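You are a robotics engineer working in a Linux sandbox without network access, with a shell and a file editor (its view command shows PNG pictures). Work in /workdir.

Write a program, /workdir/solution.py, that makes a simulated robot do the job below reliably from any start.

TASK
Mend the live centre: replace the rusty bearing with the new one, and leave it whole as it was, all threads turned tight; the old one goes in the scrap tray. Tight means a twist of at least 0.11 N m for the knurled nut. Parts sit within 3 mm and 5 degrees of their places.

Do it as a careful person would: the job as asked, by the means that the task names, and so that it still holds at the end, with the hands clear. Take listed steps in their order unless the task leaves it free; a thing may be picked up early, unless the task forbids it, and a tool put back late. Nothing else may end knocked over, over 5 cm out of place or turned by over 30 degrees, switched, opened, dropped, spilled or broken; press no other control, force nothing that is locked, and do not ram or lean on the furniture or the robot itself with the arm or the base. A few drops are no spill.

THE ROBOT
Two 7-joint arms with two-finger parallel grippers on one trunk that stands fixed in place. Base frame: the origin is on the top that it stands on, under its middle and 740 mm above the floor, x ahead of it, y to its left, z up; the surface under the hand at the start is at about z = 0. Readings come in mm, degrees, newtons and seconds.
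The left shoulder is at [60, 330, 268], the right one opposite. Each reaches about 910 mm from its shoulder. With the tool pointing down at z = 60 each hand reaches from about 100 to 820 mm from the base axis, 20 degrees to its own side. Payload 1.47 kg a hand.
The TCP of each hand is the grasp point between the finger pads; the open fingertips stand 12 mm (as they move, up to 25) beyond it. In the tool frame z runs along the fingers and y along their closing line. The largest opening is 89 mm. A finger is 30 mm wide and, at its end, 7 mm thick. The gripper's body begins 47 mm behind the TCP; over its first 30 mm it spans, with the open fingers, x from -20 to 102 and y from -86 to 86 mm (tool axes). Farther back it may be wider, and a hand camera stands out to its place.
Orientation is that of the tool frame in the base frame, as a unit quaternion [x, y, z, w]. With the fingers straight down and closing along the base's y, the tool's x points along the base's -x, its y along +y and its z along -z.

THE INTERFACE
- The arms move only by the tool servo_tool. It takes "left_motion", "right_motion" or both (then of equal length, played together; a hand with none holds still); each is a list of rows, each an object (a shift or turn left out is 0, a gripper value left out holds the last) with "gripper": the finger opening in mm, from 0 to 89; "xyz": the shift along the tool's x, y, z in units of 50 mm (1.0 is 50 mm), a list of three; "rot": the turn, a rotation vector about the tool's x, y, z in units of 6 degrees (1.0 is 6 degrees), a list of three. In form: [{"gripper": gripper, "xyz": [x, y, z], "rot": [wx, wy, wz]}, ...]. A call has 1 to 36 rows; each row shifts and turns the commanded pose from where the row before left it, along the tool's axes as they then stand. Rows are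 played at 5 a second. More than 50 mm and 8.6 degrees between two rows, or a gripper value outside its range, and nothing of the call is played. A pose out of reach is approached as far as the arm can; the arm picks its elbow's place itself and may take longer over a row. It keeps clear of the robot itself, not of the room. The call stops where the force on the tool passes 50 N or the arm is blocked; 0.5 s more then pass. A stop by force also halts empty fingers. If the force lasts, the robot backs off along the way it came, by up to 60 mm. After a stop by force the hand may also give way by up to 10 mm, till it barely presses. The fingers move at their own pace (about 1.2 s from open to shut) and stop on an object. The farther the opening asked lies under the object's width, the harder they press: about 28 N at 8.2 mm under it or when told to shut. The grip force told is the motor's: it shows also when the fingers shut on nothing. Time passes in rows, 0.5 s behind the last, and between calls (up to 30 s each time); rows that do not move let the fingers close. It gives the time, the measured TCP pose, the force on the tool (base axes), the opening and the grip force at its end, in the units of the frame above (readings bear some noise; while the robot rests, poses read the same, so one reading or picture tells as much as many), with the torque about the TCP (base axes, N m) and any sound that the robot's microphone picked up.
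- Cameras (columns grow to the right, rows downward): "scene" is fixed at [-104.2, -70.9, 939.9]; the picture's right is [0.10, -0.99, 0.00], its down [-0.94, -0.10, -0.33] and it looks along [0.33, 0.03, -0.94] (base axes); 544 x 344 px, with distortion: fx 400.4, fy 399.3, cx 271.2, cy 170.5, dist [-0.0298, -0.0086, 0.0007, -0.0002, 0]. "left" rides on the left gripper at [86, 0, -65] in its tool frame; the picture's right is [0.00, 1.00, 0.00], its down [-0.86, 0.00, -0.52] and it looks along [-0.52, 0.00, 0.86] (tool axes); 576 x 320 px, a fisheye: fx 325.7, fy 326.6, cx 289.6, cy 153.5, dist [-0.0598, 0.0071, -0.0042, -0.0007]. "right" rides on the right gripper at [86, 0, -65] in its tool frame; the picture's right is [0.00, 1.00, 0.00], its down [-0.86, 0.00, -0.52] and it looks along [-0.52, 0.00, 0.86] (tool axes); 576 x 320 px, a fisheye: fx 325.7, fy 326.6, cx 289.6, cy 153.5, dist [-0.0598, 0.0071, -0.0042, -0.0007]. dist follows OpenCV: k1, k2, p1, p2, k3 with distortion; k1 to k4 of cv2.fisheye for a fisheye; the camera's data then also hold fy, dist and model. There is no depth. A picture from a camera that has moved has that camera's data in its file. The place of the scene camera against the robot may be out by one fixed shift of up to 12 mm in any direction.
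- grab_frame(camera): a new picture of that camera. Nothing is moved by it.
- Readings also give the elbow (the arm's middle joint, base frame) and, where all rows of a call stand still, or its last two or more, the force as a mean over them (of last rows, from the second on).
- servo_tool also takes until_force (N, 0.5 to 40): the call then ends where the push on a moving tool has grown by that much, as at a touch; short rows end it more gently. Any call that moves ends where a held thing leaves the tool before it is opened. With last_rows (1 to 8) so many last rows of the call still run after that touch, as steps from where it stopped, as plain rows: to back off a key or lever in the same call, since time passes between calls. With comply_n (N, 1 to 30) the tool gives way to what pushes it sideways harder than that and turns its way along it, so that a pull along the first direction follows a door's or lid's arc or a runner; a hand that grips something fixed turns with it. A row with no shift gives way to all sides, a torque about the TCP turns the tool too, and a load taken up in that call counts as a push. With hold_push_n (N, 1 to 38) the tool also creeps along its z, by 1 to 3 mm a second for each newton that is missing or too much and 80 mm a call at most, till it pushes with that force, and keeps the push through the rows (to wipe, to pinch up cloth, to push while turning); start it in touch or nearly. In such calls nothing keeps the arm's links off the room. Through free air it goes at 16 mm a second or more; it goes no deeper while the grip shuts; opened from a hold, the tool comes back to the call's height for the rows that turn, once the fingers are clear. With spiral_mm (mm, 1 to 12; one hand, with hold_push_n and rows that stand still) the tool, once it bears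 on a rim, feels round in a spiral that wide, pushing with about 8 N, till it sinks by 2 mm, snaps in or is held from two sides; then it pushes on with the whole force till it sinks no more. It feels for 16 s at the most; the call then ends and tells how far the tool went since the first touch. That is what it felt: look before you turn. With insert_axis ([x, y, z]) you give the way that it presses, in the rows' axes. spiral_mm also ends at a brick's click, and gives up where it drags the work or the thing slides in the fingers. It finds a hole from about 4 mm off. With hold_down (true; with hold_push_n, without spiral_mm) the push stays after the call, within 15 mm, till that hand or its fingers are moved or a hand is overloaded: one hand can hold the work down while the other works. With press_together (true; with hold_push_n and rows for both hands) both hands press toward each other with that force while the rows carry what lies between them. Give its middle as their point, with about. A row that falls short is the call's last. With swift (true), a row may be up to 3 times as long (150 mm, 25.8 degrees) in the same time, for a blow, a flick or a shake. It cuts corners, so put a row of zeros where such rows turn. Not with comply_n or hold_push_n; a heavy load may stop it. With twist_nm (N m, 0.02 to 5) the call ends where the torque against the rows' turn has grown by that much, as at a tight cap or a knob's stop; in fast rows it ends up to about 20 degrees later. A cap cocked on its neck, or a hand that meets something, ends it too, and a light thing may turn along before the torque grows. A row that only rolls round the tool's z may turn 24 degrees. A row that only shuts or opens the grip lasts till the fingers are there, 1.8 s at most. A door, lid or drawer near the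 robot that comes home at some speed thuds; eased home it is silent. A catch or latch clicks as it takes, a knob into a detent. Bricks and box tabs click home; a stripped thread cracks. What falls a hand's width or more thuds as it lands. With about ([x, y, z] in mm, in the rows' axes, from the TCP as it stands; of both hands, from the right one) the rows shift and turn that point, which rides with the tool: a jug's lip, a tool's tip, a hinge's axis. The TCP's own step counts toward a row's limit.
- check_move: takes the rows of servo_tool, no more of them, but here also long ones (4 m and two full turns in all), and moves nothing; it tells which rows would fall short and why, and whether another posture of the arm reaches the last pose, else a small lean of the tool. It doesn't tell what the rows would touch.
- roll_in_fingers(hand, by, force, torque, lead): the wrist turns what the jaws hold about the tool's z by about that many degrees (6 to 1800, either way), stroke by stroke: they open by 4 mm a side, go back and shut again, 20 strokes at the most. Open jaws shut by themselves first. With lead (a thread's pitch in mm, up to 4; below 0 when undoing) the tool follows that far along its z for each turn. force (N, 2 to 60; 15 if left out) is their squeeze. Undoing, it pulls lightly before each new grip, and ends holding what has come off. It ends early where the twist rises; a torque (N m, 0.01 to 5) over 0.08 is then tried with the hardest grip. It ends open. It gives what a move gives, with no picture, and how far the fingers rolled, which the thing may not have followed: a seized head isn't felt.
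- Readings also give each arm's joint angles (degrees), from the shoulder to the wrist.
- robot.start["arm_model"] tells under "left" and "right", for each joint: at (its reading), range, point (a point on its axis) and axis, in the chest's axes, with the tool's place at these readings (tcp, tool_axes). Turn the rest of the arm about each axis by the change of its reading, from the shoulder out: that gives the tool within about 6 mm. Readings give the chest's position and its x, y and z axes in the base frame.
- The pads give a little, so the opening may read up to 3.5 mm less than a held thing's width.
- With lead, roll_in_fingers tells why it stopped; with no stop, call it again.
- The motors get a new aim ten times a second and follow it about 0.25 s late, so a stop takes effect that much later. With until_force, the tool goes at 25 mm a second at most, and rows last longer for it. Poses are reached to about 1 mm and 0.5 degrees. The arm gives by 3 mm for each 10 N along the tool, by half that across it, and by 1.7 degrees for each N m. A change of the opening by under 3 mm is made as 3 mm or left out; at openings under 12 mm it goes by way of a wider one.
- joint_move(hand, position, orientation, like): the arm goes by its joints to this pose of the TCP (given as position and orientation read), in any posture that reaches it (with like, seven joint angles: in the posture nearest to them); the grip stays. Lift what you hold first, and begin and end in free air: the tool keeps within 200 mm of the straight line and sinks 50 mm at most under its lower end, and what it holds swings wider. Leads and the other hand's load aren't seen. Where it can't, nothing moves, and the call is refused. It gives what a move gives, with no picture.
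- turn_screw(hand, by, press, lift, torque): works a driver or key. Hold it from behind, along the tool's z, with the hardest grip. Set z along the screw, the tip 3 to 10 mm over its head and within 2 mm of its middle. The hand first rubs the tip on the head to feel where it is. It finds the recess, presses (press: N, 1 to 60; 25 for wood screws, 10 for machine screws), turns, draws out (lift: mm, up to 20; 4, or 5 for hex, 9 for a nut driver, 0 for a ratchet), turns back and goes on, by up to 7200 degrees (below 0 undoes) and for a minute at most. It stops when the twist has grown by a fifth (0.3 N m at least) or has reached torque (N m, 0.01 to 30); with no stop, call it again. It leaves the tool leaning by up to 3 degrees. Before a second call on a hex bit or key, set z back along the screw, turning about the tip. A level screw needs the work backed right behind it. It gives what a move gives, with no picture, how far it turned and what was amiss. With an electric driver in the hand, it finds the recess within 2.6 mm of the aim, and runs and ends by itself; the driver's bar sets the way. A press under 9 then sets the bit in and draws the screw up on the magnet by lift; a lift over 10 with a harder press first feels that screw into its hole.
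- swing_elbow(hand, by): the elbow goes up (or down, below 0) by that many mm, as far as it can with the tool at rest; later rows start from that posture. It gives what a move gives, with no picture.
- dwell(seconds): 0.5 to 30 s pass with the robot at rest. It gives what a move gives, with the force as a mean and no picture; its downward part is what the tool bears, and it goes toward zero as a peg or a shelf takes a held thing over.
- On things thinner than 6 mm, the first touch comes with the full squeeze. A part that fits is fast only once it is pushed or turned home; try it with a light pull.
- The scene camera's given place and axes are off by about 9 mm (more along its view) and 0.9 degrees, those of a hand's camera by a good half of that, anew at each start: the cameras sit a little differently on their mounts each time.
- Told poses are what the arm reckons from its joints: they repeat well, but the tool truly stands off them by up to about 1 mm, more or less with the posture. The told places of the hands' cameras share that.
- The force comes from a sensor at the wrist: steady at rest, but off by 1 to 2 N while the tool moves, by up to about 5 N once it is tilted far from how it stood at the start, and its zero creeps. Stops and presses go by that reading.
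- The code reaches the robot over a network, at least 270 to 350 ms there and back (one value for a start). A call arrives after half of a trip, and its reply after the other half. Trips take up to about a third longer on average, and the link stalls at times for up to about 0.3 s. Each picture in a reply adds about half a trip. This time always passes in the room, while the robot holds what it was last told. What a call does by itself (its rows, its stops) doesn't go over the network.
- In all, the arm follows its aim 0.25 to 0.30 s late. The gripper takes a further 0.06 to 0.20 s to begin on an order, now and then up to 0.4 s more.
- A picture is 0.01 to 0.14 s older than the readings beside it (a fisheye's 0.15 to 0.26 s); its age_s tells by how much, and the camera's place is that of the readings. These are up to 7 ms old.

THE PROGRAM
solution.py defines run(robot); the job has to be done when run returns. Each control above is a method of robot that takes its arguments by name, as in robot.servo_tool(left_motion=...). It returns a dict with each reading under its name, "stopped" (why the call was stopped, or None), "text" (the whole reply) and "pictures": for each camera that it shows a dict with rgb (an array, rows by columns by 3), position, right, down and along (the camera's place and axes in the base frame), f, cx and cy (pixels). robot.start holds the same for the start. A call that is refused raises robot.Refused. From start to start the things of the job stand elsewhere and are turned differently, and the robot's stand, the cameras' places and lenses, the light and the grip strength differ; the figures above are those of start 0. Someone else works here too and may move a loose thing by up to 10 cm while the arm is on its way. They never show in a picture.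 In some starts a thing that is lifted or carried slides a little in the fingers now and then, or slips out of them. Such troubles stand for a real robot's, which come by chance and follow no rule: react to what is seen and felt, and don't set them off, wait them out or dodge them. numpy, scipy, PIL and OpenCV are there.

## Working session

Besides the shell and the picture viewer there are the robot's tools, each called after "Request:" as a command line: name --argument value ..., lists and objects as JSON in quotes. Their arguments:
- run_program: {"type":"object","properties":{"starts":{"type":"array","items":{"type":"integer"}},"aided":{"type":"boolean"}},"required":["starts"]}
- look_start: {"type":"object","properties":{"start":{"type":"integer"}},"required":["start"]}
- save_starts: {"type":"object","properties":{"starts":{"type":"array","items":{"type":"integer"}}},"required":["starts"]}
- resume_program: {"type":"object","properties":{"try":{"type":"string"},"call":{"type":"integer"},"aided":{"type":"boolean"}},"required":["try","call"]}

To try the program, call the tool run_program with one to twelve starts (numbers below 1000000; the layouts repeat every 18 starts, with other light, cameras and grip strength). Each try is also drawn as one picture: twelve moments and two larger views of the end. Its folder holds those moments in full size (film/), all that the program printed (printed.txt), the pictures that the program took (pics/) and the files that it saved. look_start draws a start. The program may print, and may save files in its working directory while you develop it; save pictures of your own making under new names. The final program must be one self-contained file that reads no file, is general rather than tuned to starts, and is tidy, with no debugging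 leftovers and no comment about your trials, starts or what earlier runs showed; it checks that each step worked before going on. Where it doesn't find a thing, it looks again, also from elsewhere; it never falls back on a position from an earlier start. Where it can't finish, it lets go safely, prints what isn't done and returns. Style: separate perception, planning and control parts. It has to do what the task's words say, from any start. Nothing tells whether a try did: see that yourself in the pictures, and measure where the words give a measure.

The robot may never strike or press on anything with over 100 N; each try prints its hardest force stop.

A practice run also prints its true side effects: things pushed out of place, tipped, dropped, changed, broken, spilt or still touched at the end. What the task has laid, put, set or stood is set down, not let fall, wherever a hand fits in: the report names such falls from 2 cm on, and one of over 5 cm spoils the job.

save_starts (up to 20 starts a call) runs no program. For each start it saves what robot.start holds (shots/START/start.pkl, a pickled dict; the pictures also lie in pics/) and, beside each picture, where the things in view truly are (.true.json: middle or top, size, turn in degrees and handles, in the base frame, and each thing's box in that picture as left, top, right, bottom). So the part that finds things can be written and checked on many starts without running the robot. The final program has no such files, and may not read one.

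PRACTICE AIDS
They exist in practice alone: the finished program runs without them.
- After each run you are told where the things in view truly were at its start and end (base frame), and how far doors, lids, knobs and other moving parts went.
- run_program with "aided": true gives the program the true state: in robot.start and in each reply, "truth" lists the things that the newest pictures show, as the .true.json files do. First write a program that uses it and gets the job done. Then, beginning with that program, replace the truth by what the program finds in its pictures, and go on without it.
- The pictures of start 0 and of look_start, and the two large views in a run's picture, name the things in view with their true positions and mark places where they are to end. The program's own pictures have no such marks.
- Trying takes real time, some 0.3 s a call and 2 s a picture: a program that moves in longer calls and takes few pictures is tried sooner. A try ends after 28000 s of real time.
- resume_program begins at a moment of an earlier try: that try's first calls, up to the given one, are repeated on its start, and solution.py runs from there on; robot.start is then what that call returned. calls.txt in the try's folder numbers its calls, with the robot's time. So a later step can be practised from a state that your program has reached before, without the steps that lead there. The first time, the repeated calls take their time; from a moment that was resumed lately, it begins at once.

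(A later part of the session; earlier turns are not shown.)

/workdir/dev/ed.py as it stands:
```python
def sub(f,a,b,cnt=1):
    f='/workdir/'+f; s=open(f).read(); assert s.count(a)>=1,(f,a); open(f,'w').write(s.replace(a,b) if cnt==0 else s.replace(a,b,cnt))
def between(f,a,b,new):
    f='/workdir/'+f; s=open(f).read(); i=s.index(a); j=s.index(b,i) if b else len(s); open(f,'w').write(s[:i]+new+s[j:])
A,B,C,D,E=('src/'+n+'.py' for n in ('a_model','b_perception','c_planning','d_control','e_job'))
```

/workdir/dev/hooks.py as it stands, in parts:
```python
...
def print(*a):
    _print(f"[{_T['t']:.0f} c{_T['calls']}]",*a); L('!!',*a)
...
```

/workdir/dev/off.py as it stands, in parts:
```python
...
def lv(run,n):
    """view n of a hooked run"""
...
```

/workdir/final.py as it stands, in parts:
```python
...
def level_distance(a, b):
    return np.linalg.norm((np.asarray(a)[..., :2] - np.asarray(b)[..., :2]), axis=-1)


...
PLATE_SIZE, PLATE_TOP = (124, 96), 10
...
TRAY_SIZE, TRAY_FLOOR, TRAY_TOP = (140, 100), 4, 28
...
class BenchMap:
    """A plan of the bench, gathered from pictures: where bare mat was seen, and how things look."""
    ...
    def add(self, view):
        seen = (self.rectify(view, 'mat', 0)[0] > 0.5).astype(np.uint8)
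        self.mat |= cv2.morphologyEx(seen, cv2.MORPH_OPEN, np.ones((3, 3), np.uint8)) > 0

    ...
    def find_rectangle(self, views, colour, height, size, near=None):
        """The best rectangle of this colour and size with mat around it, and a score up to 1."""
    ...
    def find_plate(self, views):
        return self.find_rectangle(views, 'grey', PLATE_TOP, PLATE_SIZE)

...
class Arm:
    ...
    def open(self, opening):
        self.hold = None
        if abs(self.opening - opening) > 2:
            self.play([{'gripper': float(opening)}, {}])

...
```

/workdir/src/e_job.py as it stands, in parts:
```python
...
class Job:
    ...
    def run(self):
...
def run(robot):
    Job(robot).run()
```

```bash
cd /workdir; cat src/e_job.py
```

```text
# ======================================================================================
# The job
# ======================================================================================

SURVEY_HEIGHT = 400
HOVER = 60             # height of the fingertips while the hand looks at a loose part
ABOVE_TIP, OVER_RIM = TIP_TOP + 9, TRAY_TOP + 9
PLAINLY_SEEN, WELL_SEEN, FAINTLY_SEEN = 0.92, 0.78, 0.5
SNUG_TORQUE, TIGHT_TORQUE, LEAST_TORQUE = 0.08, 0.20, 0.15


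class GiveUp(Exception):
    """The job can't be finished."""


class Job:
    def __init__(self, robot):
        self.robot = robot
        self.arms = [Arm(robot, name) for name in ('left', 'right')]
        self.plan = self.worker = self.active = None
        self.lean = 0.0
        self.lost = {}       # part -> the place where it was last known to be
        self.missed = set()  # parts that the fingers looked for on the spindle in vain
        self.overview = []   # pictures of the whole bench
        self.steps = [
            ('find the live centre and the scrap tray', self.survey),
            ('measure the spindle', self.measure_spindle),
            ('find the new bearing', self.find_new),
            *((f'take off the {part.name}', partial(self.strip, part)) for part in (NUT, CONE, SEALED, SLEEVE)),
            ('lay the rusty bearing in the scrap tray', self.scrap),
            *((f'fit the {part.name}', partial(self.fit, part)) for part in (NEW, SLEEVE, SEALED, CONE)),
            ('screw the knurled nut tight', self.fasten),
            ('see that the rusty bearing lies in the tray', self.check_tray)]

    def run(self):
        try:
            while self.steps:
                self.attempt(*self.steps[0])
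                self.steps.pop(0)
        except GiveUp as reason:
            print(f'Stopped: {reason}. Not done: {"; ".join(name for name, _ in self.steps)}.')
        else:
            print('The live centre is mended and the rusty bearing lies in the scrap tray.')
        finally:
            self.withdraw()

    def attempt(self, name, step, tries=8):
        """Each step starts from what is known to be where, so it can simply be tried again."""
        for _ in range(tries):
            try:
                return step()
            except (Setback, self.robot.Refused) as setback:
                print(f'Trying to {name}: {setback}.')
                self.back_off(isinstance(setback, Slipped))
        raise GiveUp(f'could not {name}')

    def back_off(self, slipped):
        """After a setback: note a lost part, and rise clear of whatever the hand is at."""
        arm = self.active
        if arm is None:
            return
        if slipped:
            part = arm.hold.part
            self.lost[part] = arm.held_place
            self.plan.remove(part)
            arm.open(approach_opening(part))
        try:
            self.rise(arm)
        except Slipped:
            self.back_off(True)
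        except Setback as setback:
            print(f'Backing off: {setback}.')

    def rise(self, arm):
        """Straight up till fingers and held part are above the spindle, if near it, else above the loose parts."""
        lowest = min(arm.tcp[2] - finger_reach(arm.opening), arm.held_bottom if arm.hold else math.inf)
        height = ABOVE_TIP if level_distance(arm.tcp, self.plan.stand.middle) < 70 else HOVER
        if lowest < height - 3:
            if arm.hold and arm.lower(lowest - height, step=4, force=20):
                part = arm.hold.part
                self.lost[part] = arm.held_place
                arm.open(approach_opening(part))
                self.rise(arm)
                raise Setback(f'the {part.name} is stuck')
            arm.move(arm.aimed if arm.hold else arm.aimed.shifted((height - lowest) * UP))

    def withdraw(self):
        """Leave with empty hands, clear of everything."""
        arm = self.active
        for _ in range(3):
            try:
                if arm and arm.hold:
                    self.lay_aside(arm)
                if arm:
                    self.rise(arm)
                    self.go(arm, [arm.linkage.home])
                return
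            except (Setback, GiveUp, self.robot.Refused) as setback:
                self.back_off(isinstance(setback, Slipped))

    # ---- getting about

    def other(self, arm):
        return self.arms[1 - self.arms.index(arm)]

    def lean_of(self, arm):
        return self.lean if arm is self.worker else 0.0

    def go(self, arm, poses, above=0.0):
        """Travel to the first of the poses that the robot can get to, stopping `above` it. Returns that pose."""
        self.use(arm)
        if arm.bent_back:
            self.straighten(arm)
        for pose in poses:
            stop = pose.shifted(above * UP)
            for legs, _ in zip(self.plan.routes(arm.linkage, arm.aimed, stop, float(arm.opening), arm.hold), range(3)):
                if arm.can_pass([*legs[0], *legs[1], stop, pose]):
                    try:
                        arm.follow(legs)
                    except Stopped:
                        self.plan.dead_ends.append(pose)
                        raise
                    return pose
        if poses:
            self.straighten(arm)
        raise Setback(f'the {arm.name} hand finds no way to where it is needed')

    def straighten(self, arm):
        """Rise as far as the arm can, and bring its joints back to their usual posture."""
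        rises = (arm.aimed.at_height(height) for height in (300, 240, 180, 130) if height > arm.tcp[2])
        arm.move(next((pose for pose in rises if arm.can_pass([pose])), arm.aimed))
        arm.assume(self.plan.roomy_posture(arm.linkage, arm.joints, float(arm.opening), arm.hold))

    def use(self, arm):
        """Make this the arm that moves: the other one is folded up and swung out of its way."""
        if arm is self.active and not arm.parked:
            return
        idle = self.other(arm)
        if not idle.parked:
            if idle is self.active:
                self.go(idle, [idle.linkage.home])
            idle.assume(folded_posture(idle.linkage.home_swing))
            idle.assume(folded_posture(self.plan.parking_swing(idle.linkage)))
            idle.parked, self.plan.parked_hand = True, idle.tcp
        if arm.parked:
            arm.assume(folded_posture(arm.linkage.home_swing))
            arm.assume(ready_posture(arm.linkage.home_swing))
            arm.parked = False
        self.active = arm
        if arm is not self.worker and not arm.camera.calibrated:
            with suppress(Setback):
                self.study_stand(arm)

    def arm_for(self, point, preferred):
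        """The preferred arm if it reaches a thing lying at this point, else the one that does best."""
        def slack(arm):
            return min(arm.linkage.slack_above(point, height) for height in (25, 85))

        return preferred if slack(preferred) > 3 else max(self.arms, key=slack)

    def view_of(self, arm, target, height, heading=None):
        self.go(arm, self.plan.viewpoints(arm.linkage, arm.pose, target, height, heading, float(arm.opening)))
        return arm.look()

    # ---- finding things

    def survey(self):
        """Look round from above with both hands, map the bench and choose the arm that does the work."""
        bench, views = BenchMap(), []
        for arm in self.arms:
            arm.open(FULL_OPENING)
            views += self.look_round(arm, arm.pose.at_height(SURVEY_HEIGHT))
        for view in views:
            bench.add(view)
        plate, plate_score = bench.find_plate(views)
        tray, tray_score = bench.find_tray(views)
        if min(plate_score, tray_score) < 0.45:
            for arm in self.arms:
                if level_distance(arm.tcp, arm.linkage.shoulder) > 300:  # the next look is taken from farther in
                    arm.move(arm.pose.shifted(40 * unit((arm.linkage.shoulder - arm.tcp) * (1, 1, 0))))
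            raise Setback('the live centre or the tray is not in sight')
        self.plan = Planner(bench, Stand(plate.middle, plate.angle), tray, [arm.linkage.shoulder for arm in self.arms])
        self.overview = views
        able = [arm for arm in self.arms if self.plan.working_lean(arm.linkage) is not None]
        if not able:
            raise GiveUp('neither hand has room at the spindle')
        self.worker = min(able, key=lambda arm: abs(level_distance(arm.linkage.shoulder, plate.middle) - 430))

    @staticmethod
    def look_round(arm, pose):
        """Pictures all round, taken while the hand turns on the spot."""
        outward = float(bearing_of(pose.tcp - arm.linkage.shoulder))
        arm.move(replace(pose, heading=arm.pose.heading))
        views = []
        for twist in arm.winding * np.array([120, 60, 0, -60, -120]):
            with suppress(Stopped):  # a picture from short of the pose serves as well
                arm.move(Pose(pose.tcp, outward + twist))
            views.append(arm.look())
        return views

    def study_stand(self, arm):
        """Look at the stand from all round, from high up and then from close by. Its place, which is
        returned, is fitted together with the mount of this arm's camera."""
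        stand, stack, views, sense = self.plan.stand, self.plan.stack, [], arm.winding
        outward = float(bearing_of(stand.middle - arm.linkage.shoulder))
        for height, span, twists in ((260, 24, (110, 0, -110)), (150, 8, (-110, -40, 110, 40))):
            views += [self.view_of(arm, stand.middle, height, outward + sense * twist) for twist in twists]
            fits = [(view, *align_stand(view, stand, stack, span)) for view in views]
            sightings = [(view, seen) for view, seen, quality in fits if quality > 0.45]
            if len(sightings) < 0.65 * len(views):
                raise Setback('the live centre is not recognised from close by')
            stand, quality = calibrate(arm.camera, sightings, stack)
        if quality < 0.5:
            raise Setback('the pictures of the live centre do not agree')
        return stand

    def measure_spindle(self):
        self.use(self.worker)
        self.plan.stand = self.study_stand(self.worker)
        self.lean = self.plan.working_lean(self.worker.linkage)
        if self.lean is None:
            raise GiveUp('the hand has no room at the spindle')

    def find_new(self):
        place, quality = best_of(find_lying([view], NEW, self.plan) for view in self.overview)
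        if quality < WELL_SEEN:
            place = self.search_bench(NEW, self.plan.stand.middle)
        if place is None:
            raise Setback('the new bearing is nowhere to be seen')
        self.plan.loose[NEW] = place

    def spot(self, views, part, **where):
        """The likeliest place of a loose part in the pictures, upright or not, and its quality."""
        place, quality = find_lying(views, part, self.plan, **where)
        if quality < PLAINLY_SEEN:
            other, other_quality = find_lying(views, part, self.plan, resting_axes(part), **where)
            if other_quality > quality + 0.04:
                return other, other_quality
        return place, quality

    def inspect(self, part, guess):
        """Look closely at a guessed place, from two sides if the part seems to be there. Returns place and quality."""
        arm = self.arm_for(guess.middle, self.active)
        views = [self.view_of(arm, guess.middle, 150)]
        place, quality = self.spot(views, part, near=guess.middle, within=45)
        if quality < FAINTLY_SEEN - 0.1:
            return place, quality
        twist = arm.linkage.twist(arm.tcp, arm.pose.heading)
        views.append(self.view_of(arm, place.middle, 150, arm.pose.heading - math.copysign(100, twist)))
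        return self.spot(views, part, near=place.middle, within=25)

    def search_views(self, point):
        """Pictures of the bench in a widening search about a point."""
        for height in (200, 300):
            arm = self.arm_for(point, self.active)
            outward = float(bearing_of(point - arm.linkage.shoulder))
            for twist in sorted((-120, 0, 120), key=lambda t: abs(t - arm.linkage.twist(arm.tcp, arm.pose.heading))):
                yield self.view_of(arm, point, height, outward + twist)
        for arm in (self.active, self.other(self.active)):
            for swing in (45, -10):
                tcp = at_height(arm.linkage.shoulder + 360 * direction(arm.linkage.inward * swing), SURVEY_HEIGHT)
                if self.plan.to_wall(tcp) > 100:
                    pose = self.go(arm, [Pose(tcp, arm.linkage.inward * swing)])
                    yield from self.look_round(arm, pose)

    def search_bench(self, part, point):
        """The place of a part on the bench, or None. A doubtful find counts only once the search is over."""
        finds = []
        for view in self.search_views(point):
            for _ in range(2):
                guess, quality = self.spot([view], part, apart_from=[old for old, _ in finds])
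                if quality < FAINTLY_SEEN + 0.1:
                    break
                try:
                    place, quality = self.inspect(part, guess)
                except Setback:
                    place, quality = guess, 0.0
                if quality > WELL_SEEN:
                    return place
                finds.append((guess.middle, (place, quality)))
        place, quality = best_of(fit for _, fit in finds)
        return place if quality > FAINTLY_SEEN + 0.1 else None

    def find(self, part):
        """Find a part that is not where it was known to be: on the spindle or anywhere on the bench."""
        plan, last = self.plan, self.lost[part]
        self.active.open(FULL_OPENING)
        plan.remove(part)
        if plan.tray.distance(last.middle) < 150 and last.middle[2] > TRAY_TOP:  # its fall may have moved the tray
            with suppress(Setback):
                self.find_tray(self.active)
        by_spindle = level_distance(last.middle, plan.stand.middle) < (130 if last.middle[2] > SHOULDER_TOP else 25)
        on_shaft = by_spindle and part not in self.missed and self.see_on_shaft(part)
        place = None if on_shaft else self.search_bench(part, last.middle)
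        if place:
            plan.loose[part] = part.oriented(place, last)
        elif by_spindle:
            plan.stack.append(part)
        else:
            raise Setback(f'the {part.name} is nowhere to be seen')
        self.missed.discard(part)
        del self.lost[part]

    def find_lost(self):
        for part in list(self.lost):
            self.find(part)

    def see_on_shaft(self, part):
        """The place of the part on the spindle if it is seen there, else None.
        A steel part has to show more plainly, since the spindle itself can pass for it."""
        arm, stand = self.worker, self.plan.stand
        place, quality = find_on_shaft(self.view_of(arm, stand.middle, 165), part, stand)
        return place if quality > (0.62 if part.colour == 'steel' else 0.35) else None
< truncated lines 316-460 >
...part.height / 2 > part.seat + (2.5 if part is NUT else 6):
            pose = hold.pose_for(at_height(plan.stand.middle, place.middle[2]), pose.heading, pose.lean)
        arm.settle(pose.at_height(arm.aimed.tcp[2]))
        if arm.lower(arm.aimed.tcp[2] - pose.tcp[2], step=4, force=6) and arm.tcp[2] > pose.tcp[2] + 2.5:
            self.lost[part] = part.seated(plan.stand.middle)
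            raise Setback(f'the fingers met something on their way to the {part.name}')
        zero = arm.force
        try:
            self.grip_on_spindle(arm, hold)
        except Setback:
            self.lost[part] = part.seated(plan.stand.middle)
            if quality < WELL_SEEN:
                self.missed.add(part)
            raise
        if part is NUT:
            self.unscrew(arm, pose.tcp[2] - hold.pose_for(NUT.seated(plan.stand.middle).middle, 0, self.lean).tcp[2])
        arm.hold = learn_hold(arm.look(), arm.hold, plan.stand)
        plan.remove(part)
        for _ in range(5):
            if not arm.lower(arm.held_bottom - ABOVE_TIP, step=4, force=14):
                return
            arm.yield_sideways(zero)
        plan.stack.append(part)
        arm.open(approach_opening(part))
        raise Setback(f'the {part.name} sticks on the spindle')

    def in_hand(self, part, preferred):
        """Get the part into a hand from wherever it is. Returns the arm."""
        arm = self.active
        if arm.hold and arm.hold.part is not part:
            self.lay_aside(arm)
        if arm.hold:
            return arm
        self.find_lost()
        if part in self.plan.stack:
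            self.lift_off(part)
            return self.worker
        return self.pick(part, preferred)

    def bring_to_worker(self, part):
        """Get the part into the worker's hand, held so that it can go on the spindle."""
        for _ in range(5):
            arm = self.in_hand(part, self.worker)
            self.check_hold(arm)
            if arm is self.worker and self.holds_well(arm):
                return
            self.lay_aside(arm)
        raise Setback(f'the {part.name} does not come to sit well in the fingers')

    def holds_well(self, arm):
        part = arm.hold.part
        offset = arm.hold.place.middle - grasp_hold(part, self.lean).place.middle
        return (not arm.hold.by_faces and abs(arm.hold.upright_lean - self.lean) < 4
                and abs(offset[0]) < 6 and -3 < offset[2] < 0.45 * min(part.height, 20))

    # ---- the steps

    def strip(self, part):
        """Take a part off the spindle and see it standing on the mat, out of the way."""
        plan = self.plan
        for _ in range(4):
            if part in self.lost:
                self.find(part)
            place = plan.loose.get(part)
            if place and place.tilt < 8 and level_distance(place.middle, plan.stand.middle) > 60 + part.radius:
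                return
            self.lay_aside(self.in_hand(part, self.worker))
        raise Setback(f'the {part.name} does not come to stand on the mat')

    def scrap(self):
        """Set the rusty bearing down in the tray, by way of the mat and the other arm if need be."""
        plan = self.plan
        for _ in range(6):
            if not self.active.hold:
                self.find_lost()
                if self.in_tray():
                    return
                if RUSTY in plan.loose or self.tray_arm() is self.worker:
                    self.find_tray(self.tray_arm())
            arm = self.in_hand(RUSTY, self.tray_arm())
            if arm is not self.tray_arm() or not self.lay_in_tray(arm):
                self.lay_aside(arm, taker=self.tray_arm(), near=(plan.stand.middle + plan.tray.middle) / 2)
        raise Setback('the rusty bearing does not come to lie in the tray')

    def lay_in_tray(self, arm):
        """Come down beside the tray and carry the held part in just above the rim, so that it never has far
        to fall. Tells whether it was set down there."""
        plan = self.plan
        for pose in plan.tray_layings(arm.linkage, arm.pose, arm.hold):
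            over = pose.shifted((OVER_RIM - TRAY_FLOOR) * UP)
            gates = plan.tray_gates(arm.linkage, arm.pose, arm.hold, over)
            if gates and arm.can_pass([*arm.linkage.sweep(arm.aimed, over, 6), pose]):
                break
        else:
            return False
        self.go(arm, gates)
        self.check_hold(arm)
        over = over.at_height(arm.tcp[2] + OVER_RIM - arm.held_bottom)
        if arm.feel([arm.aimed.at_height(over.tcp[2]), over], 5, until_force=6):
            return False
        tray, score = plan.bench.find_tray([arm.look()], near=plan.tray.middle)
        if score < 0.2 or tray.distance(arm.held_place.middle) > -arm.hold.part.radius - 4:
            return False
        self.set_down(arm, pose)
        return True

    def tray_arm(self):
        """The arm that reaches well into the tray, the worker if it does."""
        tray = self.plan.tray
        spots = tray.middle + grid(around(40, 5), around(40, 5), [0])
        spots = spots[tray.distance(spots) < -RUSTY.radius - 20]
        slack = {arm: np.minimum(arm.linkage.slack_above(spots, 30), arm.linkage.slack_above(spots, 90)).max()
                 for arm in self.arms}
        return self.worker if slack[self.worker] > 12 else max(slack, key=slack.get)

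    def in_tray(self):
        place = self.plan.loose.get(RUSTY)
        return place is not None and place.middle[2] < TRAY_TOP and self.plan.tray.distance(place.middle) < -10

    def check_tray(self):
        arm = self.active
        arm.open(FULL_OPENING)
        self.find_tray(self.arm_for(self.plan.tray.middle, arm))
        place, quality = find_lying([self.active.look()], RUSTY, self.plan, near=self.plan.tray.middle, within=90)
        if quality > FAINTLY_SEEN:
            self.plan.loose[RUSTY] = place
        else:
            self.lost[RUSTY] = Place(self.plan.tray.middle, UP)
            self.find(RUSTY)
        if not self.in_tray():
            self.scrap()

    def line_up(self, part):
        """Hold the part upright just over the tip of the spindle, both measured in the same picture."""
        arm, plan = self.worker, self.plan
        self.bring_to_worker(part)
        pose = self.go(arm, plan.spindle_poses(arm.linkage, arm.pose, arm.hold, part.seat), above=ABOVE_TIP - part.seat)
        view = self.check_hold(arm)
        if not self.holds_well(arm):
            raise Setback(f'the {part.name} has shifted in the fingers')
        seen, quality = align_stand(view, plan.stand, plan.stack, 2)
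        ahead = direction(pose.heading)
        axis = plan.stand.middle + 0.5 * (quality > 0.4) * ahead * ((seen.middle - plan.stand.middle) @ ahead)
        over_tip = at_height(axis, TIP_TOP + 5 + part.height / 2)
        arm.settle(arm.hold.pose_for(over_tip, pose.heading, arm.hold.upright_lean))

    def thread_on(self, arm, depth):
        """Lower the held part along the spindle till its underside bears at about this height. Where it
        catches on an edge, lean on that and step the way it pushes; on a flat, try a little to each side."""
        zero, home, part = arm.force, arm.aimed, arm.hold.part
        nudges = (size * direction(home.heading + angle) for size in (1.8, 3.4) for angle in (0.0, 180, 90, 270))
        for _ in range(24):
            touched = arm.lower(arm.held_bottom - depth + 6, step=1.25)
            if arm.held_bottom > depth + 1.5 or not touched:
                self.check_hold(arm)
            if touched and arm.held_bottom < depth + 1.5:
                return
            if arm.held_bottom < depth + 1.5 or abs(arm.hold.upright_lean - home.lean) > 9:
                break
            arm.feel([arm.aimed.shifted(-1.2 * UP)], 1)
            push = arm.force - zero
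            if np.hypot(*push[:2]) > 0.6:
                arm.feel([arm.aimed.shifted(0.8 * unit(push * (1, 1, 0))).at_height(arm.tcp[2] + 0.6)], 1)
            elif push[2] > 1.5:
                nudge = next(nudges, None)
                if nudge is None:
                    break
                arm.feel([arm.aimed.shifted(3.5 * UP), home.shifted(nudge).at_height(arm.aimed.tcp[2] + 3.5)], 1.5)
        met_no_thread = part is NUT and arm.held_bottom < depth - 2
        self.rise(arm)
        self.lay_aside(arm)
        if met_no_thread and NUT in self.plan.loose:
            self.plan.loose[NUT] = Place(self.plan.loose[NUT].middle, -UP)
            raise Setback('the nut is upside down')
        raise Setback(f'the {part.name} does not go down the spindle')

    def fit(self, part):
        arm = self.worker
        self.line_up(part)
        self.thread_on(arm, part.seat)
        arm.open(approach_opening(part))
        self.plan.stack.append(part)
        self.rise(arm)
        place, quality = find_on_shaft(arm.look(), part, self.plan.stand)
        if quality > WELL_SEEN and place.middle[2] - part.height / 2 > part.seat + 6:
            raise Setback(f'the {part.name} is not down on its seat')

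    # ---- the nut

    def nut_pose(self, heading, rise):
        """The pose that holds the nut when it stands this far above its seat."""
        middle = NUT.seated(self.plan.stand.middle).middle + rise * UP
        return grasp_hold(NUT, self.lean).pose_for(middle, heading, self.lean)

    @staticmethod
    def turn_nut(arm, turn, **options):
        """Turn the held nut about the spindle (anticlockwise above zero), following the thread.
        Returns how far the hand turned, and whether it was stopped."""
        start, before = arm.aimed, arm.pose.heading
        middle = start.tcp + start.axes @ arm.hold.place.middle
        poses = [arm.hold.pose_for(middle + share / 360 * THREAD_PITCH * UP, start.heading + share, start.lean)
                 for share in np.linspace(0, turn, math.ceil(abs(turn) / 8) + 1)[1:]]
        stopped = arm.feel(poses, 5, **options)
        return turn / 2 + wrap(arm.pose.heading - before - turn / 2), stopped

    def regrip_nut(self, arm, heading, rise):
        arm.open(NUT.width + 9)
        goal = self.nut_pose(heading, rise)
        turn = arm.linkage.twist(goal.tcp, heading) - arm.linkage.twist(arm.tcp, arm.aimed.heading)
        headings = heading - np.linspace(turn, 0, math.ceil(abs(turn) / 8) + 2)[1:]
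        arm.follow([[self.nut_pose(passing, rise) for passing in headings]])
        if level_distance(arm.tcp, goal.tcp) > 0.7:
            arm.settle(goal)
        self.grip_on_spindle(arm, grasp_hold(NUT, self.lean))

    def nut_is_caught(self, arm):
        """A light pull tells whether the thread holds the nut."""
        start = arm.aimed
        caught = arm.lower(-5, force=4.5)
        if caught:
            arm.feel([start], 2)
        return caught

    def nut_window(self, arm):
        window = self.plan.spindle_window(arm.linkage, NUT, self.lean)
        return window[0], window[-1]

    def unscrew(self, arm, rise):
        """Turn the nut off stroke by stroke; it ends held and free."""
        first, last = self.nut_window(arm)
        while rise < THREAD_LENGTH + 3 * THREAD_PITCH:
            if rise > THREAD_LENGTH - 2 * THREAD_PITCH and not self.nut_is_caught(arm):
                return
            if wrap(arm.pose.heading - (first + last) / 2) > (first - last) / 2 + 10:
                self.regrip_nut(arm, first, min(rise, THREAD_LENGTH))
            turned, _ = self.turn_nut(arm, last - first)
            rise += max(turned, 20) / 360 * THREAD_PITCH
        arm.open(approach_opening(NUT))
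        raise Setback('the nut does not come off')

    def fasten(self):
        """Start the nut on its thread, run it down and turn it tight."""
        arm, plan = self.worker, self.plan
        if NUT not in plan.stack or NUT in self.lost:
            self.line_up(NUT)
            self.thread_on(arm, NUT.seat + THREAD_LENGTH - 0.3)
            arm.feel([arm.aimed.shifted(-1.0 * UP)], 1)
            plan.stack.append(NUT)
            rise = float(THREAD_LENGTH)
        else:
            rise, hold = self.nut_rise(), grasp_hold(NUT, self.lean)
            arm.open(approach_opening(NUT))
            self.go(arm, plan.spindle_poses(arm.linkage, arm.pose, hold, NUT.seat + rise), above=25)
            arm.lower(25, step=2.5, force=6)
            arm.shut_on(hold)
        try:
            self.run_down(arm, rise)
            torque = self.tighten(arm)
        finally:
            arm.open(NUT.width + 12)
        self.rise(arm)
        rise = self.nut_rise()
        if torque < LEAST_TORQUE or rise > 2.5:
            raise Setback(f'the nut took {torque:.2f} N m and stands {rise:.1f} mm above its seat')
        print(f'The nut was turned tight with {torque:.2f} N m.')

    def nut_rise(self):
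        """How far the nut is seen to stand above its seat."""
        place = self.see_on_shaft(NUT) or self.see_on_shaft(NUT)
        if place is None:
            self.lost[NUT] = NUT.seated(self.plan.stand.middle)
            raise Setback('the nut is not seen on the spindle')
        return float(np.clip(place.middle[2] - NUT.height / 2 - NUT.seat, 0, THREAD_LENGTH + 3))

    def run_down(self, arm, rise):
        """Turn the nut down its thread till it is snug."""
        first, last = self.nut_window(arm)
        caught, total = False, 0.0
        while total < (THREAD_LENGTH / THREAD_PITCH + 3) * 360:
            turn = (first - last) / 2 - wrap(arm.pose.heading - (first + last) / 2)
            turned, stopped = self.turn_nut(arm, min(turn, -5), twist_nm=SNUG_TORQUE)
            total -= min(turned, -20)
            rise = max(0.0, rise + turned / 360 * THREAD_PITCH)
            if stopped and rise < 2 * THREAD_PITCH:
                return
            if not caught and total > 170:
                caught = self.nut_is_caught(arm)
                if not caught:
                    rise = THREAD_LENGTH
                    arm.lower(7)
                    arm.feel([arm.aimed.shifted(-1.0 * UP)], 1)
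                    if total > 900:
                        self.lost[NUT] = NUT.seated(self.plan.stand.middle)
                        raise Setback('the nut does not catch its thread')
                    self.turn_nut(arm, last - first)
                    continue
            self.regrip_nut(arm, last, rise)
        raise Setback('the nut does not come snug')

    def tighten(self, arm):
        """Turn on in small steps, reading the torque at rest after each. Returns the highest reading."""
        first, last = self.nut_window(arm)
        best = 0.0
        for _ in range(3):
            self.regrip_nut(arm, min(last, (first + last) / 2 + 30), 0.0)
            zero = arm.torque[2]
            for _ in range(20):
                self.turn_nut(arm, -3 if best < 0.1 else -1.5)
                best = max(best, float(arm.torque[2] - zero))
                if best >= TIGHT_TORQUE:
                    return best
            if best >= LEAST_TORQUE:
                break
        return best


def run(robot):
    Job(robot).run()
```

```bash
cd /workdir; sed -n 255,330p src/b_perception.py; cat dev/off.py; ls runs | wc -l
```

```text
    spread = np.array([4, 4, 8, 0.6, 0.6, 0.6, 20, 20, 5])
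    expected = np.r_[np.zeros(6), stand.middle[:2], 0]
    outlines = [stand.outline(stack, view.eye) for view, _ in sightings]
    targets = [view.project(outline.moved(seen.middle, turn_matrix(UP * (seen.angle - stand.angle))).points)
               for (view, seen), outline in zip(sightings, outlines)]

    def layout(p):
        return [(view, outline.moved(at_height(p[6:], 0), turn_matrix(UP * p[8])), p[:6])
                for (view, _), outline in zip(sightings, outlines)]

    def misses(p):
        in_pictures = [(view.project(outline.points, mount) - target).ravel() / 3
                       for (view, outline, mount), target in zip(layout(p), targets)]
        return np.concatenate(in_pictures + [(p - expected) / spread])

    rough = least_squares(misses, expected, loss='soft_l1').x
    found, quality = fit_edges(layout, rough, expected, spread)
    camera.mount = found[:6]
    return Stand(at_height(found[6:], 0), stand.angle + found[8]), quality


# ---- the bench from above -------------------------------------------------------------

class BenchMap:
    """A plan of the bench, gathered from pictures: where bare mat was seen, and how things look."""
    CELL, CORNER, SHAPE = 4.0, np.array([-300.0, -1100.0]), (320, 550)

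    def __init__(self):
        self.cells = self.CORNER + self.CELL * grid(*map(np.arange, self.SHAPE)).reshape(*self.SHAPE, 2)
        self.mat = np.zeros(self.SHAPE, bool)

    def rectify(self, view, colour, height):
        """A colour class of a picture laid on the level at this height, and where it is known."""
        points = np.dstack([self.cells, np.full(self.SHAPE, height)])
        pixels = view.project(points)
        known = view.sample(view.beyond_hand, pixels) * (level_distance(points, view.eye) < 1.7 * view.eye[2])
        return view.sample(view.colours[colour], pixels) * known, known

    def add(self, view):
        seen = (self.rectify(view, 'mat', 0)[0] > 0.5).astype(np.uint8)
        self.mat |= cv2.morphologyEx(seen, cv2.MORPH_OPEN, np.ones((3, 3), np.uint8)) > 0

    def lookup(self, layer, points):
        index = (np.asarray(points)[..., :2] - self.CORNER) / self.CELL
        return View.sample(layer.astype(np.float32, copy=False), index[..., ::-1])

    def find_rectangle(self, views, colour, height, size, near=None):
        """The best rectangle of this colour and size with mat around it, and a score up to 1."""
        def evidence(name, level):
            amount, known = np.sum([self.rectify(view, name, level) for view in views], 0)
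            return amount / np.maximum(known, 1e-3), np.minimum(known, 1)

        (inside, known), (mat, _) = evidence(colour, height), evidence('mat', height / 2)
        filling, border = (known * (2 * inside - 1)).astype(np.float32), (known * (mat - inside)).astype(np.float32)
        allowed = True if near is None else level_distance(self.cells, near) < 260
        offsets = grid(*[around(112, self.CELL)] * 2).reshape(57, 57, 2)
        best = None, -1.0
        for angle in np.arange(0.0, 180, 5):
            distance = Rectangle(np.zeros(2), angle, size).distance(offsets)
            core, band = distance < 0, (distance > 4) & (distance < 24)
            scores = allowed * (cv2.filter2D(filling, -1, core / core.sum())
                                + cv2.filter2D(border, -1, band / band.sum())) / 2
            cell = np.unravel_index(np.argmax(scores), self.SHAPE)
            if scores[cell] > best[1]:
                best = Rectangle(at_height(self.cells[cell], 0), angle, size), float(scores[cell])
        return best

    def find_plate(self, views):
        return self.find_rectangle(views, 'grey', PLATE_TOP, PLATE_SIZE)

    def find_tray(self, views, near=None):
        return self.find_rectangle(views, 'red', TRAY_TOP / 2, TRAY_SIZE, near)


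def align_tray(view, tray):
    """Shift and turn the tray till its rim follows the border of the red, on the sides whose outer wall is hidden."""
import pickle,glob,time,sys,os,json
import numpy as np
for f in ('a_model','b_perception'): exec(compile(open(f'/workdir/src/{f}.py').read(),f,'exec'))
np.set_printoptions(suppress=True,linewidth=220,precision=2)
def load(f,cam,hand=None,hold=None):
    d=pickle.load(open(f if f.endswith('.pkl') else f+'.pkl','rb')); l=d['last']
    if hand is None: hand=min(('left','right'),key=lambda h:np.linalg.norm(np.array(l[h+'_position'])-d['pic']['position']))
    if isinstance(cam,dict): cam=cam[hand]
    v=View(d['pic'],cam,np.array(l[hand+'_position']),Rotation.from_quat(l[hand+'_orientation']).as_matrix(),l[hand+'_opening'],hold)
    v.rgb=d['pic']['rgb']; v.hand=hand; v.name=os.path.basename(f); v.opening=l[hand+'_opening']
    t=d.get('truth') or []; v.truth={x['name']:x for x in (t['things'] if isinstance(t,dict) else t)}
    return v
def draw(v,outlines,sc=2,held=False,crop=None):
    im=cv2.resize(v.rgb[:,:,::-1],None,fx=sc,fy=sc,interpolation=cv2.INTER_CUBIC)
    for o in outlines:
        px,n,sh,su=v.trace(o,held=held)
        for u,a,b in zip(px,sh,su):
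            if a: cv2.circle(im,tuple(np.round(u*sc+(sc-1)/2).astype(int)),1,(0,0,255) if b else (0,255,255),-1)
    if crop is not None:
        c=np.round(v.project(np.array(crop[0]))*sc).astype(int); h=crop[1]
        im=np.pad(im,((h,h),(h,h),(0,0))); c=np.clip(c,0,[576*sc,320*sc]); im=im[c[1]:c[1]+2*h,c[0]:c[0]+2*h].copy()
    cv2.putText(im,v.name[-24:],(4,14),0,.45,(0,255,255),1)
    return im
def sheet(ims,cols,name='/workdir/pics/m.png'):
    ims=list(ims)
    while len(ims)%cols: ims.append(ims[0]*0)
    cv2.imwrite(name,np.vstack([np.hstack(ims[i:i+cols]) for i in range(0,len(ims),cols)]))
def pout(part,pl): return part.outline.moved(pl.middle,axes_along(pl.axis))
PARTS={p.name:p for p in (NEW,RUSTY,SLEEVE,SEALED,CONE,NUT)}
def lv(run,n):
    """view n of a hooked run"""
    run=run if '/' in run else glob.glob(f'/workdir/runs/{run}*')[0]
    d=pickle.load(open(f'{run}/v{n:03d}.pkl','rb')); l=d['last']; hand=d['hand']
    fs=sorted((f for f in glob.glob(f'{run}/pics/*.json') if not os.path.basename(f).startswith('000_') and 'true' not in f),key=lambda f:int(os.path.basename(f).split('_')[0]))[n-1:]
    assert np.allclose(json.load(open(fs[0]))['position'],d['pic']['position'],atol=.11),fs[0]
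    d['pic']['rgb']=cv2.imread(fs[0][:-5]+'.png')[:,:,::-1].copy()
    cam=Camera(); cam.mount=d['mount']
    if 'mat' in d: cam.mat_colour=d['mat']
    elif n>12: cam.mat_colour=lv(run,8 if hand=='right' else 3).camera.mat_colour
    hold=d['hold'] and Hold(PARTS[d['hold'][0]],Place(d['hold'][1],d['hold'][2]),d.get('sight') and Place(*d['sight']))
    v=View(d['pic'],cam,np.array(l[hand+'_position']),Rotation.from_quat(l[hand+'_orientation']).as_matrix(),l[hand+'_opening'],hold)
    v.rgb=d['pic']['rgb']; v.hand=hand; v.name=f'{os.path.basename(run)} v{n}'; v.opening=l[hand+'_opening']; v.hold=hold; v.d=d; v.n=n
    t=d.get('truth') or []; v.truth={x['name']:x for x in (t['things'] if isinstance(t,dict) else t)}
    if 'stand' in d: v.stand=Stand(*d['stand']); v.stack=[PARTS[n] for n in d['stack']]
    return v
def nviews(run):
    run=run if '/' in run else glob.glob(f'/workdir/runs/{run}*')[0]
    return sorted(int(os.path.basename(f)[1:4]) for f in glob.glob(run+'/v???.pkl'))
exec(compile(open('/workdir/src/c_planning.py').read(),'c','exec'))
def plan_of(run):
    run=run if '/' in run else glob.glob(f'/workdir/runs/{run}*')[0]
    st=pickle.load(open(f"/workdir/shots/{int(run.split('start')[-1])%18}/start.pkl",'rb'))
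    b=BenchMap()
    for n in range(1,11): b.add(lv(run,n))
    ns=nviews(run); v=lv(run,min(ns[-1],20))
    return Planner(b,v.stand,Rectangle(*v.d['tray'],TRAY_SIZE),[Linkage(st,h).shoulder for h in('left','right')])
113
```

```bash
cd /workdir; sed -n 314,463p src/e_job.py
```

```text
        place, quality = find_on_shaft(self.view_of(arm, stand.middle, 165), part, stand)
        return place if quality > (0.62 if part.colour == 'steel' else 0.35) else None

    def find_tray(self, arm):
        """See where the tray is now; it may have been moved."""
        plan = self.plan
        for height, turn in ((170, None), (260, 0), (260, 120), (260, -120)):
            heading = None if turn is None else float(bearing_of(plan.tray.middle - arm.linkage.shoulder)) + turn
            view = self.view_of(arm, plan.tray.middle, height, heading)
            tray, score = plan.bench.find_tray([view], near=plan.tray.middle)
            if score > 0.3:
                plan.tray = align_tray(view, tray)
            if score > 0.55:
                return
        raise Setback('the tray is not in sight')

    # ---- taking and laying

    def pick(self, part, preferred, make_room=True):
        """Take a loose part off the bench, with the preferred arm if it reaches. Returns the arm."""
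        plan = self.plan
        for _ in range(6):
            place = plan.loose[part]
            arm = self.arm_for(place.middle, preferred)
            self.use(arm)
            if abs(plan.tray.distance(place.middle)) < part.radius + 25:
                self.find_tray(arm)
            neighbour = make_room and plan.crowding(arm.linkage, arm.pose, part, self.lean_of(arm))
            if neighbour:
                self.lay_aside(self.pick(neighbour, arm, make_room=False))
                self.find_lost()
                continue
            if place.tilt >= 8 and 0 < plan.tray.distance(place.middle) < part.radius + 10 and self.push_clear(part):
                continue
            arm.open(approach_opening(part))
            pose = self.go(arm, plan.grasps(arm.linkage, arm.pose, part, place, self.lean_of(arm)), above=HOVER)
            seen = self.see_again(arm.look(), part, place)
            if seen is None:
                self.lost[part] = plan.loose.pop(part)
                raise Setback(f'the {part.name} is no longer where it was')
            plan.loose[part] = seen
            if level_distance(seen.middle, place.middle) < 4:
                self.take(arm, part, seen, pose.shifted(seen.middle - place.middle))
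                return arm
        raise Setback(f'the {part.name} does not stay put')

    def push_clear(self, part):
        """Get a part that has rolled against the tray away from it. Tells whether a hand found room to."""
        for arm in (self.active, self.other(self.active)):
            path = self.plan.push_path(arm.linkage, arm.pose, part)
            if path:
                self.use(arm)
                arm.open(PUSH_OPENING)
                self.go(arm, path[:1], above=HOVER)
                self.lost[part] = replace(self.plan.loose.pop(part), middle=path[-1].tcp)
                if not arm.lower(HOVER, step=4, force=5):
                    arm.feel(path[1:], 4, until_force=10)
                self.rise(arm)
                self.find(part)
                return True
        return False

    def take(self, arm, part, place, pose):
        """From above the pose, go down round the part at this place, shut the fingers and lift it."""
        plan = self.plan
        arm.open(approach_opening(hold_from(part, place, pose)))
        tallness = part.depth(place.axis) + part.depth(-place.axis)
        arm.settle(pose.shifted(max(tallness + 5, TRAY_TOP + 2) * UP), tolerance=0.7)
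        if arm.lower(arm.aimed.tcp[2] - pose.tcp[2], step=2.5, force=5) and arm.tcp[2] > pose.tcp[2] + 2.5:
            plan.dead_ends.append(pose)
            raise Setback(f'the fingers met something on their way to the {part.name}')
        arm.shut_on(hold_from(part, place, arm.pose))
        plan.remove(part)
        self.lost.pop(part, None)
        arm.hold = learn_hold(arm.look(), arm.hold, plan.stand)
        self.rise(arm)

    def see_again(self, view, part, place):
        """A fresh fix of a part that was last seen at this place."""
        if place.tilt >= 8:
            seen, quality = fit_lying([view], part, place, self.plan)
            return seen if quality > FAINTLY_SEEN - 0.1 else None
        for within, least in ((10, FAINTLY_SEEN + 0.1), (160, WELL_SEEN)):
            seen, quality = find_lying([view], part, self.plan, near=place.middle, within=within)
            if quality > least:
                return seen
        return None

    def check_hold(self, arm):
        """See how the part sits in the fingers now. Returns the picture."""
        view = arm.look()
        hold, quality = find_in_hand(view, arm.hold, self.plan.stand)
        if quality > 0.3:
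            arm.hold = hold
        return view

    def set_down(self, arm, pose):
        """Lower the held part from above the pose till it bears on the floor, let go and rise."""
        floor = (pose.tcp + pose.axes @ arm.hold.place.middle)[2] - arm.hold.part.depth(pose.axes @ arm.hold.place.axis)
        self.check_hold(arm)
        part = arm.hold.part
        touched = arm.lower(arm.held_bottom - floor - 10, step=5, force=5) or arm.lower(16)
        if arm.held_bottom > floor + 4:
            self.check_hold(arm)
        if not touched or arm.held_bottom > floor + (6 if abs(pose.lean) < 25 else 18):
            self.plan.blocked.append(arm.held_place.middle)
            raise Setback(f'the {part.name} did not come down on a free floor')
        released = self.lost[part] = arm.held_place
        arm.open(approach_opening(part))
        self.rise(arm)
        standing = Place(at_height(released.middle, floor + part.height / 2), UP)
        seen = self.see_again(arm.look(), part, standing) if released.tilt < 22 else None
        if seen:
            self.plan.loose[part] = seen
            del self.lost[part]

    def lay_aside(self, arm, taker=None, near=None):
        """Set the held part on a free spot of the mat that the taker, by default the worker, reaches."""
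        taker, near = taker or self.worker, self.plan.stand.middle if near is None else near
        poses = self.plan.free_layings(arm.linkage, arm.pose, arm.hold, near, taker.linkage, self.lean_of(taker))
        self.set_down(arm, self.go(arm, poses, above=HOVER))

    def grip_on_spindle(self, arm, hold):
        """Shut the fingers on a part of the stack. They centre on it, which tells where the axis lies
        along their closing line."""
        zero, stand = arm.force, self.plan.stand
        arm.shut_on(hold)
        arm.yield_sideways(zero)
        closing = direction(arm.pose.heading + 90)
        offset = np.clip((arm.tcp - stand.middle) @ closing, -1.5, 1.5)
        self.plan.stand = replace(stand, middle=stand.middle + 0.4 * offset * closing)

    def lift_off(self, part):
        """Take the topmost part off the spindle."""
        arm, plan = self.worker, self.plan
        self.use(arm)
        arm.open(approach_opening(part))
        hold = grasp_hold(part, self.lean)
        poses = plan.spindle_poses(arm.linkage, arm.pose, hold, part.seat)
        pose = self.go(arm, poses, above=ABOVE_TIP + 6 - part.seat)
        place, quality = find_on_shaft(arm.look(), part, plan.stand)
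        if quality > FAINTLY_SEEN and place.tilt >= 8:
            self.lost[part] = place
            pose = self.go(arm, plan.grasps(arm.linkage, arm.pose, part, place, self.lean), above=HOVER)
            self.take(arm, part, place, pose)
            return
        if quality > FAINTLY_SEEN and place.middle[2] - part.height / 2 > part.seat + (2.5 if part is NUT else 6):
            pose = hold.pose_for(at_height(plan.stand.middle, place.middle[2]), pose.heading, pose.lean)
        arm.settle(pose.at_height(arm.aimed.tcp[2]))
        if arm.lower(arm.aimed.tcp[2] - pose.tcp[2], step=4, force=6) and arm.tcp[2] > pose.tcp[2] + 2.5:
```

```bash
cd /workdir; cat > /tmp/e1.py <<'EOF'
exec(open('/workdir/dev/ed.py').read())
sub(B,'''    def find_rectangle(self, views, colour, height, size, near=None):
        """The best rectangle of this colour and size with mat around it, and a score up to 1."""''','''    def find_rectangle(self, views, colour, height, size, allowed):
        """The best rectangle of this colour and size with mat around it, in the allowed cells, and a score up to 1."""''')
sub(B,'''        allowed = True if near is None else level_distance(self.cells, near) < 260
''','')
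sub(B,'''    def find_plate(self, views):
        return self.find_rectangle(views, 'grey', PLATE_TOP, PLATE_SIZE)

    def find_tray(self, views, near=None):
        return self.find_rectangle(views, 'red', TRAY_TOP / 2, TRAY_SIZE, near)
''','''    def find_plate(self, views, apart_from):
        allowed = np.all([level_distance(self.cells, point) > 95 for point in apart_from], 0)
        return self.find_rectangle(views, 'grey', PLATE_TOP, PLATE_SIZE, allowed)

    def find_tray(self, views, near=None):
        allowed = True if near is None else level_distance(self.cells, near) < 260
        return self.find_rectangle(views, 'red', TRAY_TOP / 2, TRAY_SIZE, allowed)
''')
EOF
python3 /tmp/e1.py; nproc; cat > dev/t9.py <<'EOF'
exec(open('/workdir/dev/off.py').read())
from multiprocessing import Pool
def one(run):
    try:
        vs=[lv(run,n) for n in range(1,11)]
    except Exception as e:
        return None
    b=BenchMap()
    for v in vs: b.add(v)
    cols=[np.array([60,330,0.]),np.array([60,-330,0.]),np.zeros(3)]
    p1,s1=b.find_plate(vs,cols); p2,s2=b.find_plate(vs,cols+[p1.middle])
    t,ts=b.find_tray(vs)
    t2,ts2=b.find_rectangle(vs,'red',TRAY_TOP/2,TRAY_SIZE,level_distance(b.cells,t.middle)>130)
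    return f"{os.path.basename(run):16} L{int(run.split('start')[-1])%18:2} {p1.middle[:2]} {s1:.2f} | {p2.middle[:2]} {s2:.2f} | tray {ts:.2f} {ts2:.2f}"
runs=sorted(r for r in glob.glob('/workdir/runs/*') if os.path.exists(r+'/v010.pkl'))
with Pool(4) as p:
    for r in p.imap(one,runs):
        if r: print(r,flush=True)
EOF
OMP_NUM_THREADS=1 timeout 560 python3 dev/t9.py
```

```text
2
016_start5       L 5 [224.  40.] 0.77 | [ 812. -364.] 0.35 | tray 0.79 0.29
017_start0       L 0 [224.  44.] 0.76 | [ 800. -452.] 0.40 | tray 0.77 0.22
017_start5       L 5 [224.  40.] 0.77 | [ 812. -364.] 0.35 | tray 0.79 0.29
018_start0       L 0 [224.  44.] 0.76 | [ 800. -456.] 0.40 | tray 0.77 0.22
018_start11      L11 [176. 292.] 0.66 | [528. 824.] 0.41 | tray 0.71 0.21
018_start2       L 2 [328. 292.] 0.82 | [-188.   -4.] 0.51 | tray 0.71 0.15
018_start6       L 6 [ 224. -160.] 0.68 | [ 804. -752.] 0.30 | tray 0.67 0.22
020_start1       L 1 [ 176. -108.] 0.67 | [ 760. -704.] 0.33 | tray 0.70 0.23
020_start10      L10 [ 220. -260.] 0.65 | [976. 408.] 0.32 | tray 0.71 0.19
020_start13      L13 [176. 292.] 0.60 | [520. 816.] 0.43 | tray 0.75 0.21
020_start2       L 2 [328. 292.] 0.82 | [-192.    0.] 0.52 | tray 0.71 0.16
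020_start3       L 3 [232. 140.] 0.74 | [ -20. -388.] 0.32 | tray 0.71 0.30
020_start7       L 7 [176. 192.] 0.68 | [ 776. -432.] 0.41 | tray 0.63 0.26
021_start12      L12 [224.  40.] 0.73 | [ 808. -368.] 0.37 | tray 0.74 0.28
021_start15      L15 [ 224. -152.] 0.74 | [ 808. -660.] 0.37 | tray 0.78 0.22
021_start16      L16 [224. 136.] 0.73 | [ 800. -436.] 0.38 | tray 0.76 0.24
021_start17      L17 [176. -12.] 0.65 | [-20. 384.] 0.40 | tray 0.63 0.25
021_start4       L 4 [220. 136.] 0.68 | [ 808. -348.] 0.37 | tray 0.68 0.27
021_start8       L 8 [172. -12.] 0.65 | [540. 316.] 0.37 | tray 0.77 0.25
021_start9       L 9 [220.  40.] 0.75 | [ 812. -528.] 0.37 | tray 0.78 0.39
022_start14      L14 [224.  88.] 0.67 | [ 824. -512.] 0.33 | tray 0.66 0.21
022_start19      L 1 [ 176. -112.] 0.76 | [532. 208.] 0.41 | tray 0.80 0.26
022_start21      L 3 [224. 144.] 0.70 | [ 800. -420.] 0.32 | tray 0.68 0.30
022_start22      L 4 [228. 144.] 0.69 | [976. 696.] 0.38 | tray 0.75 0.25
022_start24      L 6 [ 224. -164.] 0.71 | [ 828. -780.] 0.36 | tray 0.71 0.23
022_start25      L 7 [180. 192.] 0.66 | [ 756. -396.] 0.44 | tray 0.74 0.18
022_start30      L12 [220.  40.] 0.66 | [ 812. -424.] 0.36 | tray 0.66 0.26
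022_start35      L17 [168.  -8.] 0.68 | [540. 308.] 0.33 | tray 0.64 0.26
023_start10      L10 [ 220. -260.] 0.65 | [976. 408.] 0.33 | tray 0.71 0.20
023_start11      L11 [176. 292.] 0.66 | [528. 824.] 0.41 | tray 0.71 0.21
023_start14      L14 [224.  88.] 0.68 | [ 824. -512.] 0.33 | tray 0.67 0.21
023_start2       L 2 [328. 292.] 0.82 | [-192.    0.] 0.52 | tray 0.70 0.15
023_start21      L 3 [224. 144.] 0.70 | [ 800. -420.] 0.32 | tray 0.68 0.30
023_start25      L 7 [180. 192.] 0.66 | [ 756. -396.] 0.44 | tray 0.74 0.18
024_start10      L10 [ 220. -260.] 0.65 | [976. 404.] 0.32 | tray 0.72 0.20
024_start11      L11 [176. 292.] 0.67 | [528. 824.] 0.41 | tray 0.71 0.21
024_start14      L14 [224.  88.] 0.67 | [ 824. -512.] 0.33 | tray 0.66 0.21
024_start2       L 2 [328. 292.] 0.83 | [-192.    0.] 0.52 | tray 0.70 0.16
024_start3       L 3 [232. 140.] 0.74 | [ -20. -384.] 0.33 | tray 0.71 0.30
024_start6       L 6 [ 228. -160.] 0.68 | [ 804. -752.] 0.30 | tray 0.67 0.22
025_start11      L11 [176. 292.] 0.70 | [444. 120.] 0.36 | tray 0.69 0.22
026_start3       L 3 [224. 140.] 0.82 | [344. 468.] 0.30 | tray 0.64 0.30
027_start3       L 3 [224. 140.] 0.86 | [360.   0.] 0.30 | tray 0.72 0.28
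028_start3       L 3 [224. 140.] 0.82 | [ 300. -344.] 0.26 | tray 0.67 0.25
029_start6       L 6 [ 224. -160.] 0.70 | [ -40. -460.] 0.43 | tray 0.78 0.23
031_start36      L 0 [228.  40.] 0.75 | [ 804. -460.] 0.38 | tray 0.73 0.23
031_start37      L 1 [ 172. -116.] 0.74 | [516. 232.] 0.41 | tray 0.75 0.23
031_start38      L 2 [328. 296.] 0.70 | [ 324. -520.] 0.39 | tray 0.61 0.21
031_start39      L 3 [228. 144.] 0.68 | [548. 744.] 0.32 | tray 0.71 0.17
031_start42      L 6 [ 224. -160.] 0.74 | [ 804. -744.] 0.40 | tray 0.76 0.20
031_start43      L 7 [176. 192.] 0.69 | [ -40. -436.] 0.31 | tray 0.68 0.18
031_start44      L 8 [176. -12.] 0.71 | [536. 316.] 0.40 | tray 0.79 0.25
031_start46      L10 [ 228. -260.] 0.74 | [ 808. -848.] 0.44 | tray 0.80 0.23
031_start47      L11 [168. 292.] 0.62 | [512. 796.] 0.45 | tray 0.69 0.19
031_start50      L14 [224.  88.] 0.71 | [ 812. -400.] 0.34 | tray 0.75 0.25
032_start49      L13 [172. 296.] 0.58 | [504. 796.] 0.46 | tray 0.71 0.18
032_start56      L 2 [328. 296.] 0.83 | [968. 432.] 0.59 | tray 0.67 0.22
032_start58      L 4 [224. 140.] 0.77 | [572. 472.] 0.39 | tray 0.78 0.23
032_start59      L 5 [228.  40.] 0.78 | [ 800. -392.] 0.37 | tray 0.80 0.27
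032_start61      L 7 [176. 188.] 0.66 | [ 756. -120.] 0.33 | tray 0.73 0.21
032_start63      L 9 [224.  36.] 0.64 | [ 796. -532.] 0.35 | tray 0.76 0.32
032_start64      L10 [ 220. -260.] 0.67 | [ 808. -776.] 0.43 | tray 0.64 0.22
032_start65      L11 [176. 292.] 0.68 | [524. 836.] 0.44 | tray 0.70 0.24
032_start66      L12 [228.  40.] 0.70 | [ 808. -576.] 0.34 | tray 0.71 0.27
032_start68      L14 [224.  88.] 0.70 | [ 800. -452.] 0.45 | tray 0.64 0.21
034_start103     L13 [176. 296.] 0.56 | [508. 828.] 0.48 | tray 0.70 0.28
035_start103     L13 [176. 288.] 0.61 | [528. 676.] 0.48 | tray 0.75 0.23
036_start103     L13 [176. 288.] 0.54 | [116. 640.] 0.17 | tray 0.66 0.17
037_start103     L13 [176. 288.] 0.54 | [132. 640.] 0.17 | tray 0.66 0.17
038_start103     L13 [176. 292.] 0.70 | [472.  68.] 0.34 | tray 0.73 0.17
039_start118     L10 [ 224. -260.] 0.74 | [ 828. -844.] 0.46 | tray 0.71 0.21
039_start119     L11 [176. 288.] 0.63 | [536. 836.] 0.43 | tray 0.71 0.24
039_start120     L12 [224.  40.] 0.75 | [568. 380.] 0.40 | tray 0.75 0.25
039_start121     L13 [172. 288.] 0.63 | [ 756. -228.] 0.32 | tray 0.77 0.21
039_start122     L14 [224.  92.] 0.69 | [ 812. -396.] 0.37 | tray 0.73 0.27
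039_start124     L16 [224. 140.] 0.74 | [ 800. -444.] 0.39 | tray 0.79 0.24
039_start127     L 1 [ 176. -108.] 0.74 | [-20. 464.] 0.35 | tray 0.79 0.24
039_start128     L 2 [328. 296.] 0.79 | [ 340. -524.] 0.39 | tray 0.73 0.25
039_start133     L 7 [176. 192.] 0.63 | [ 756. -400.] 0.34 | tray 0.64 0.19
039_start134     L 8 [176.  -8.] 0.67 | [536. 312.] 0.47 | tray 0.78 0.26
```

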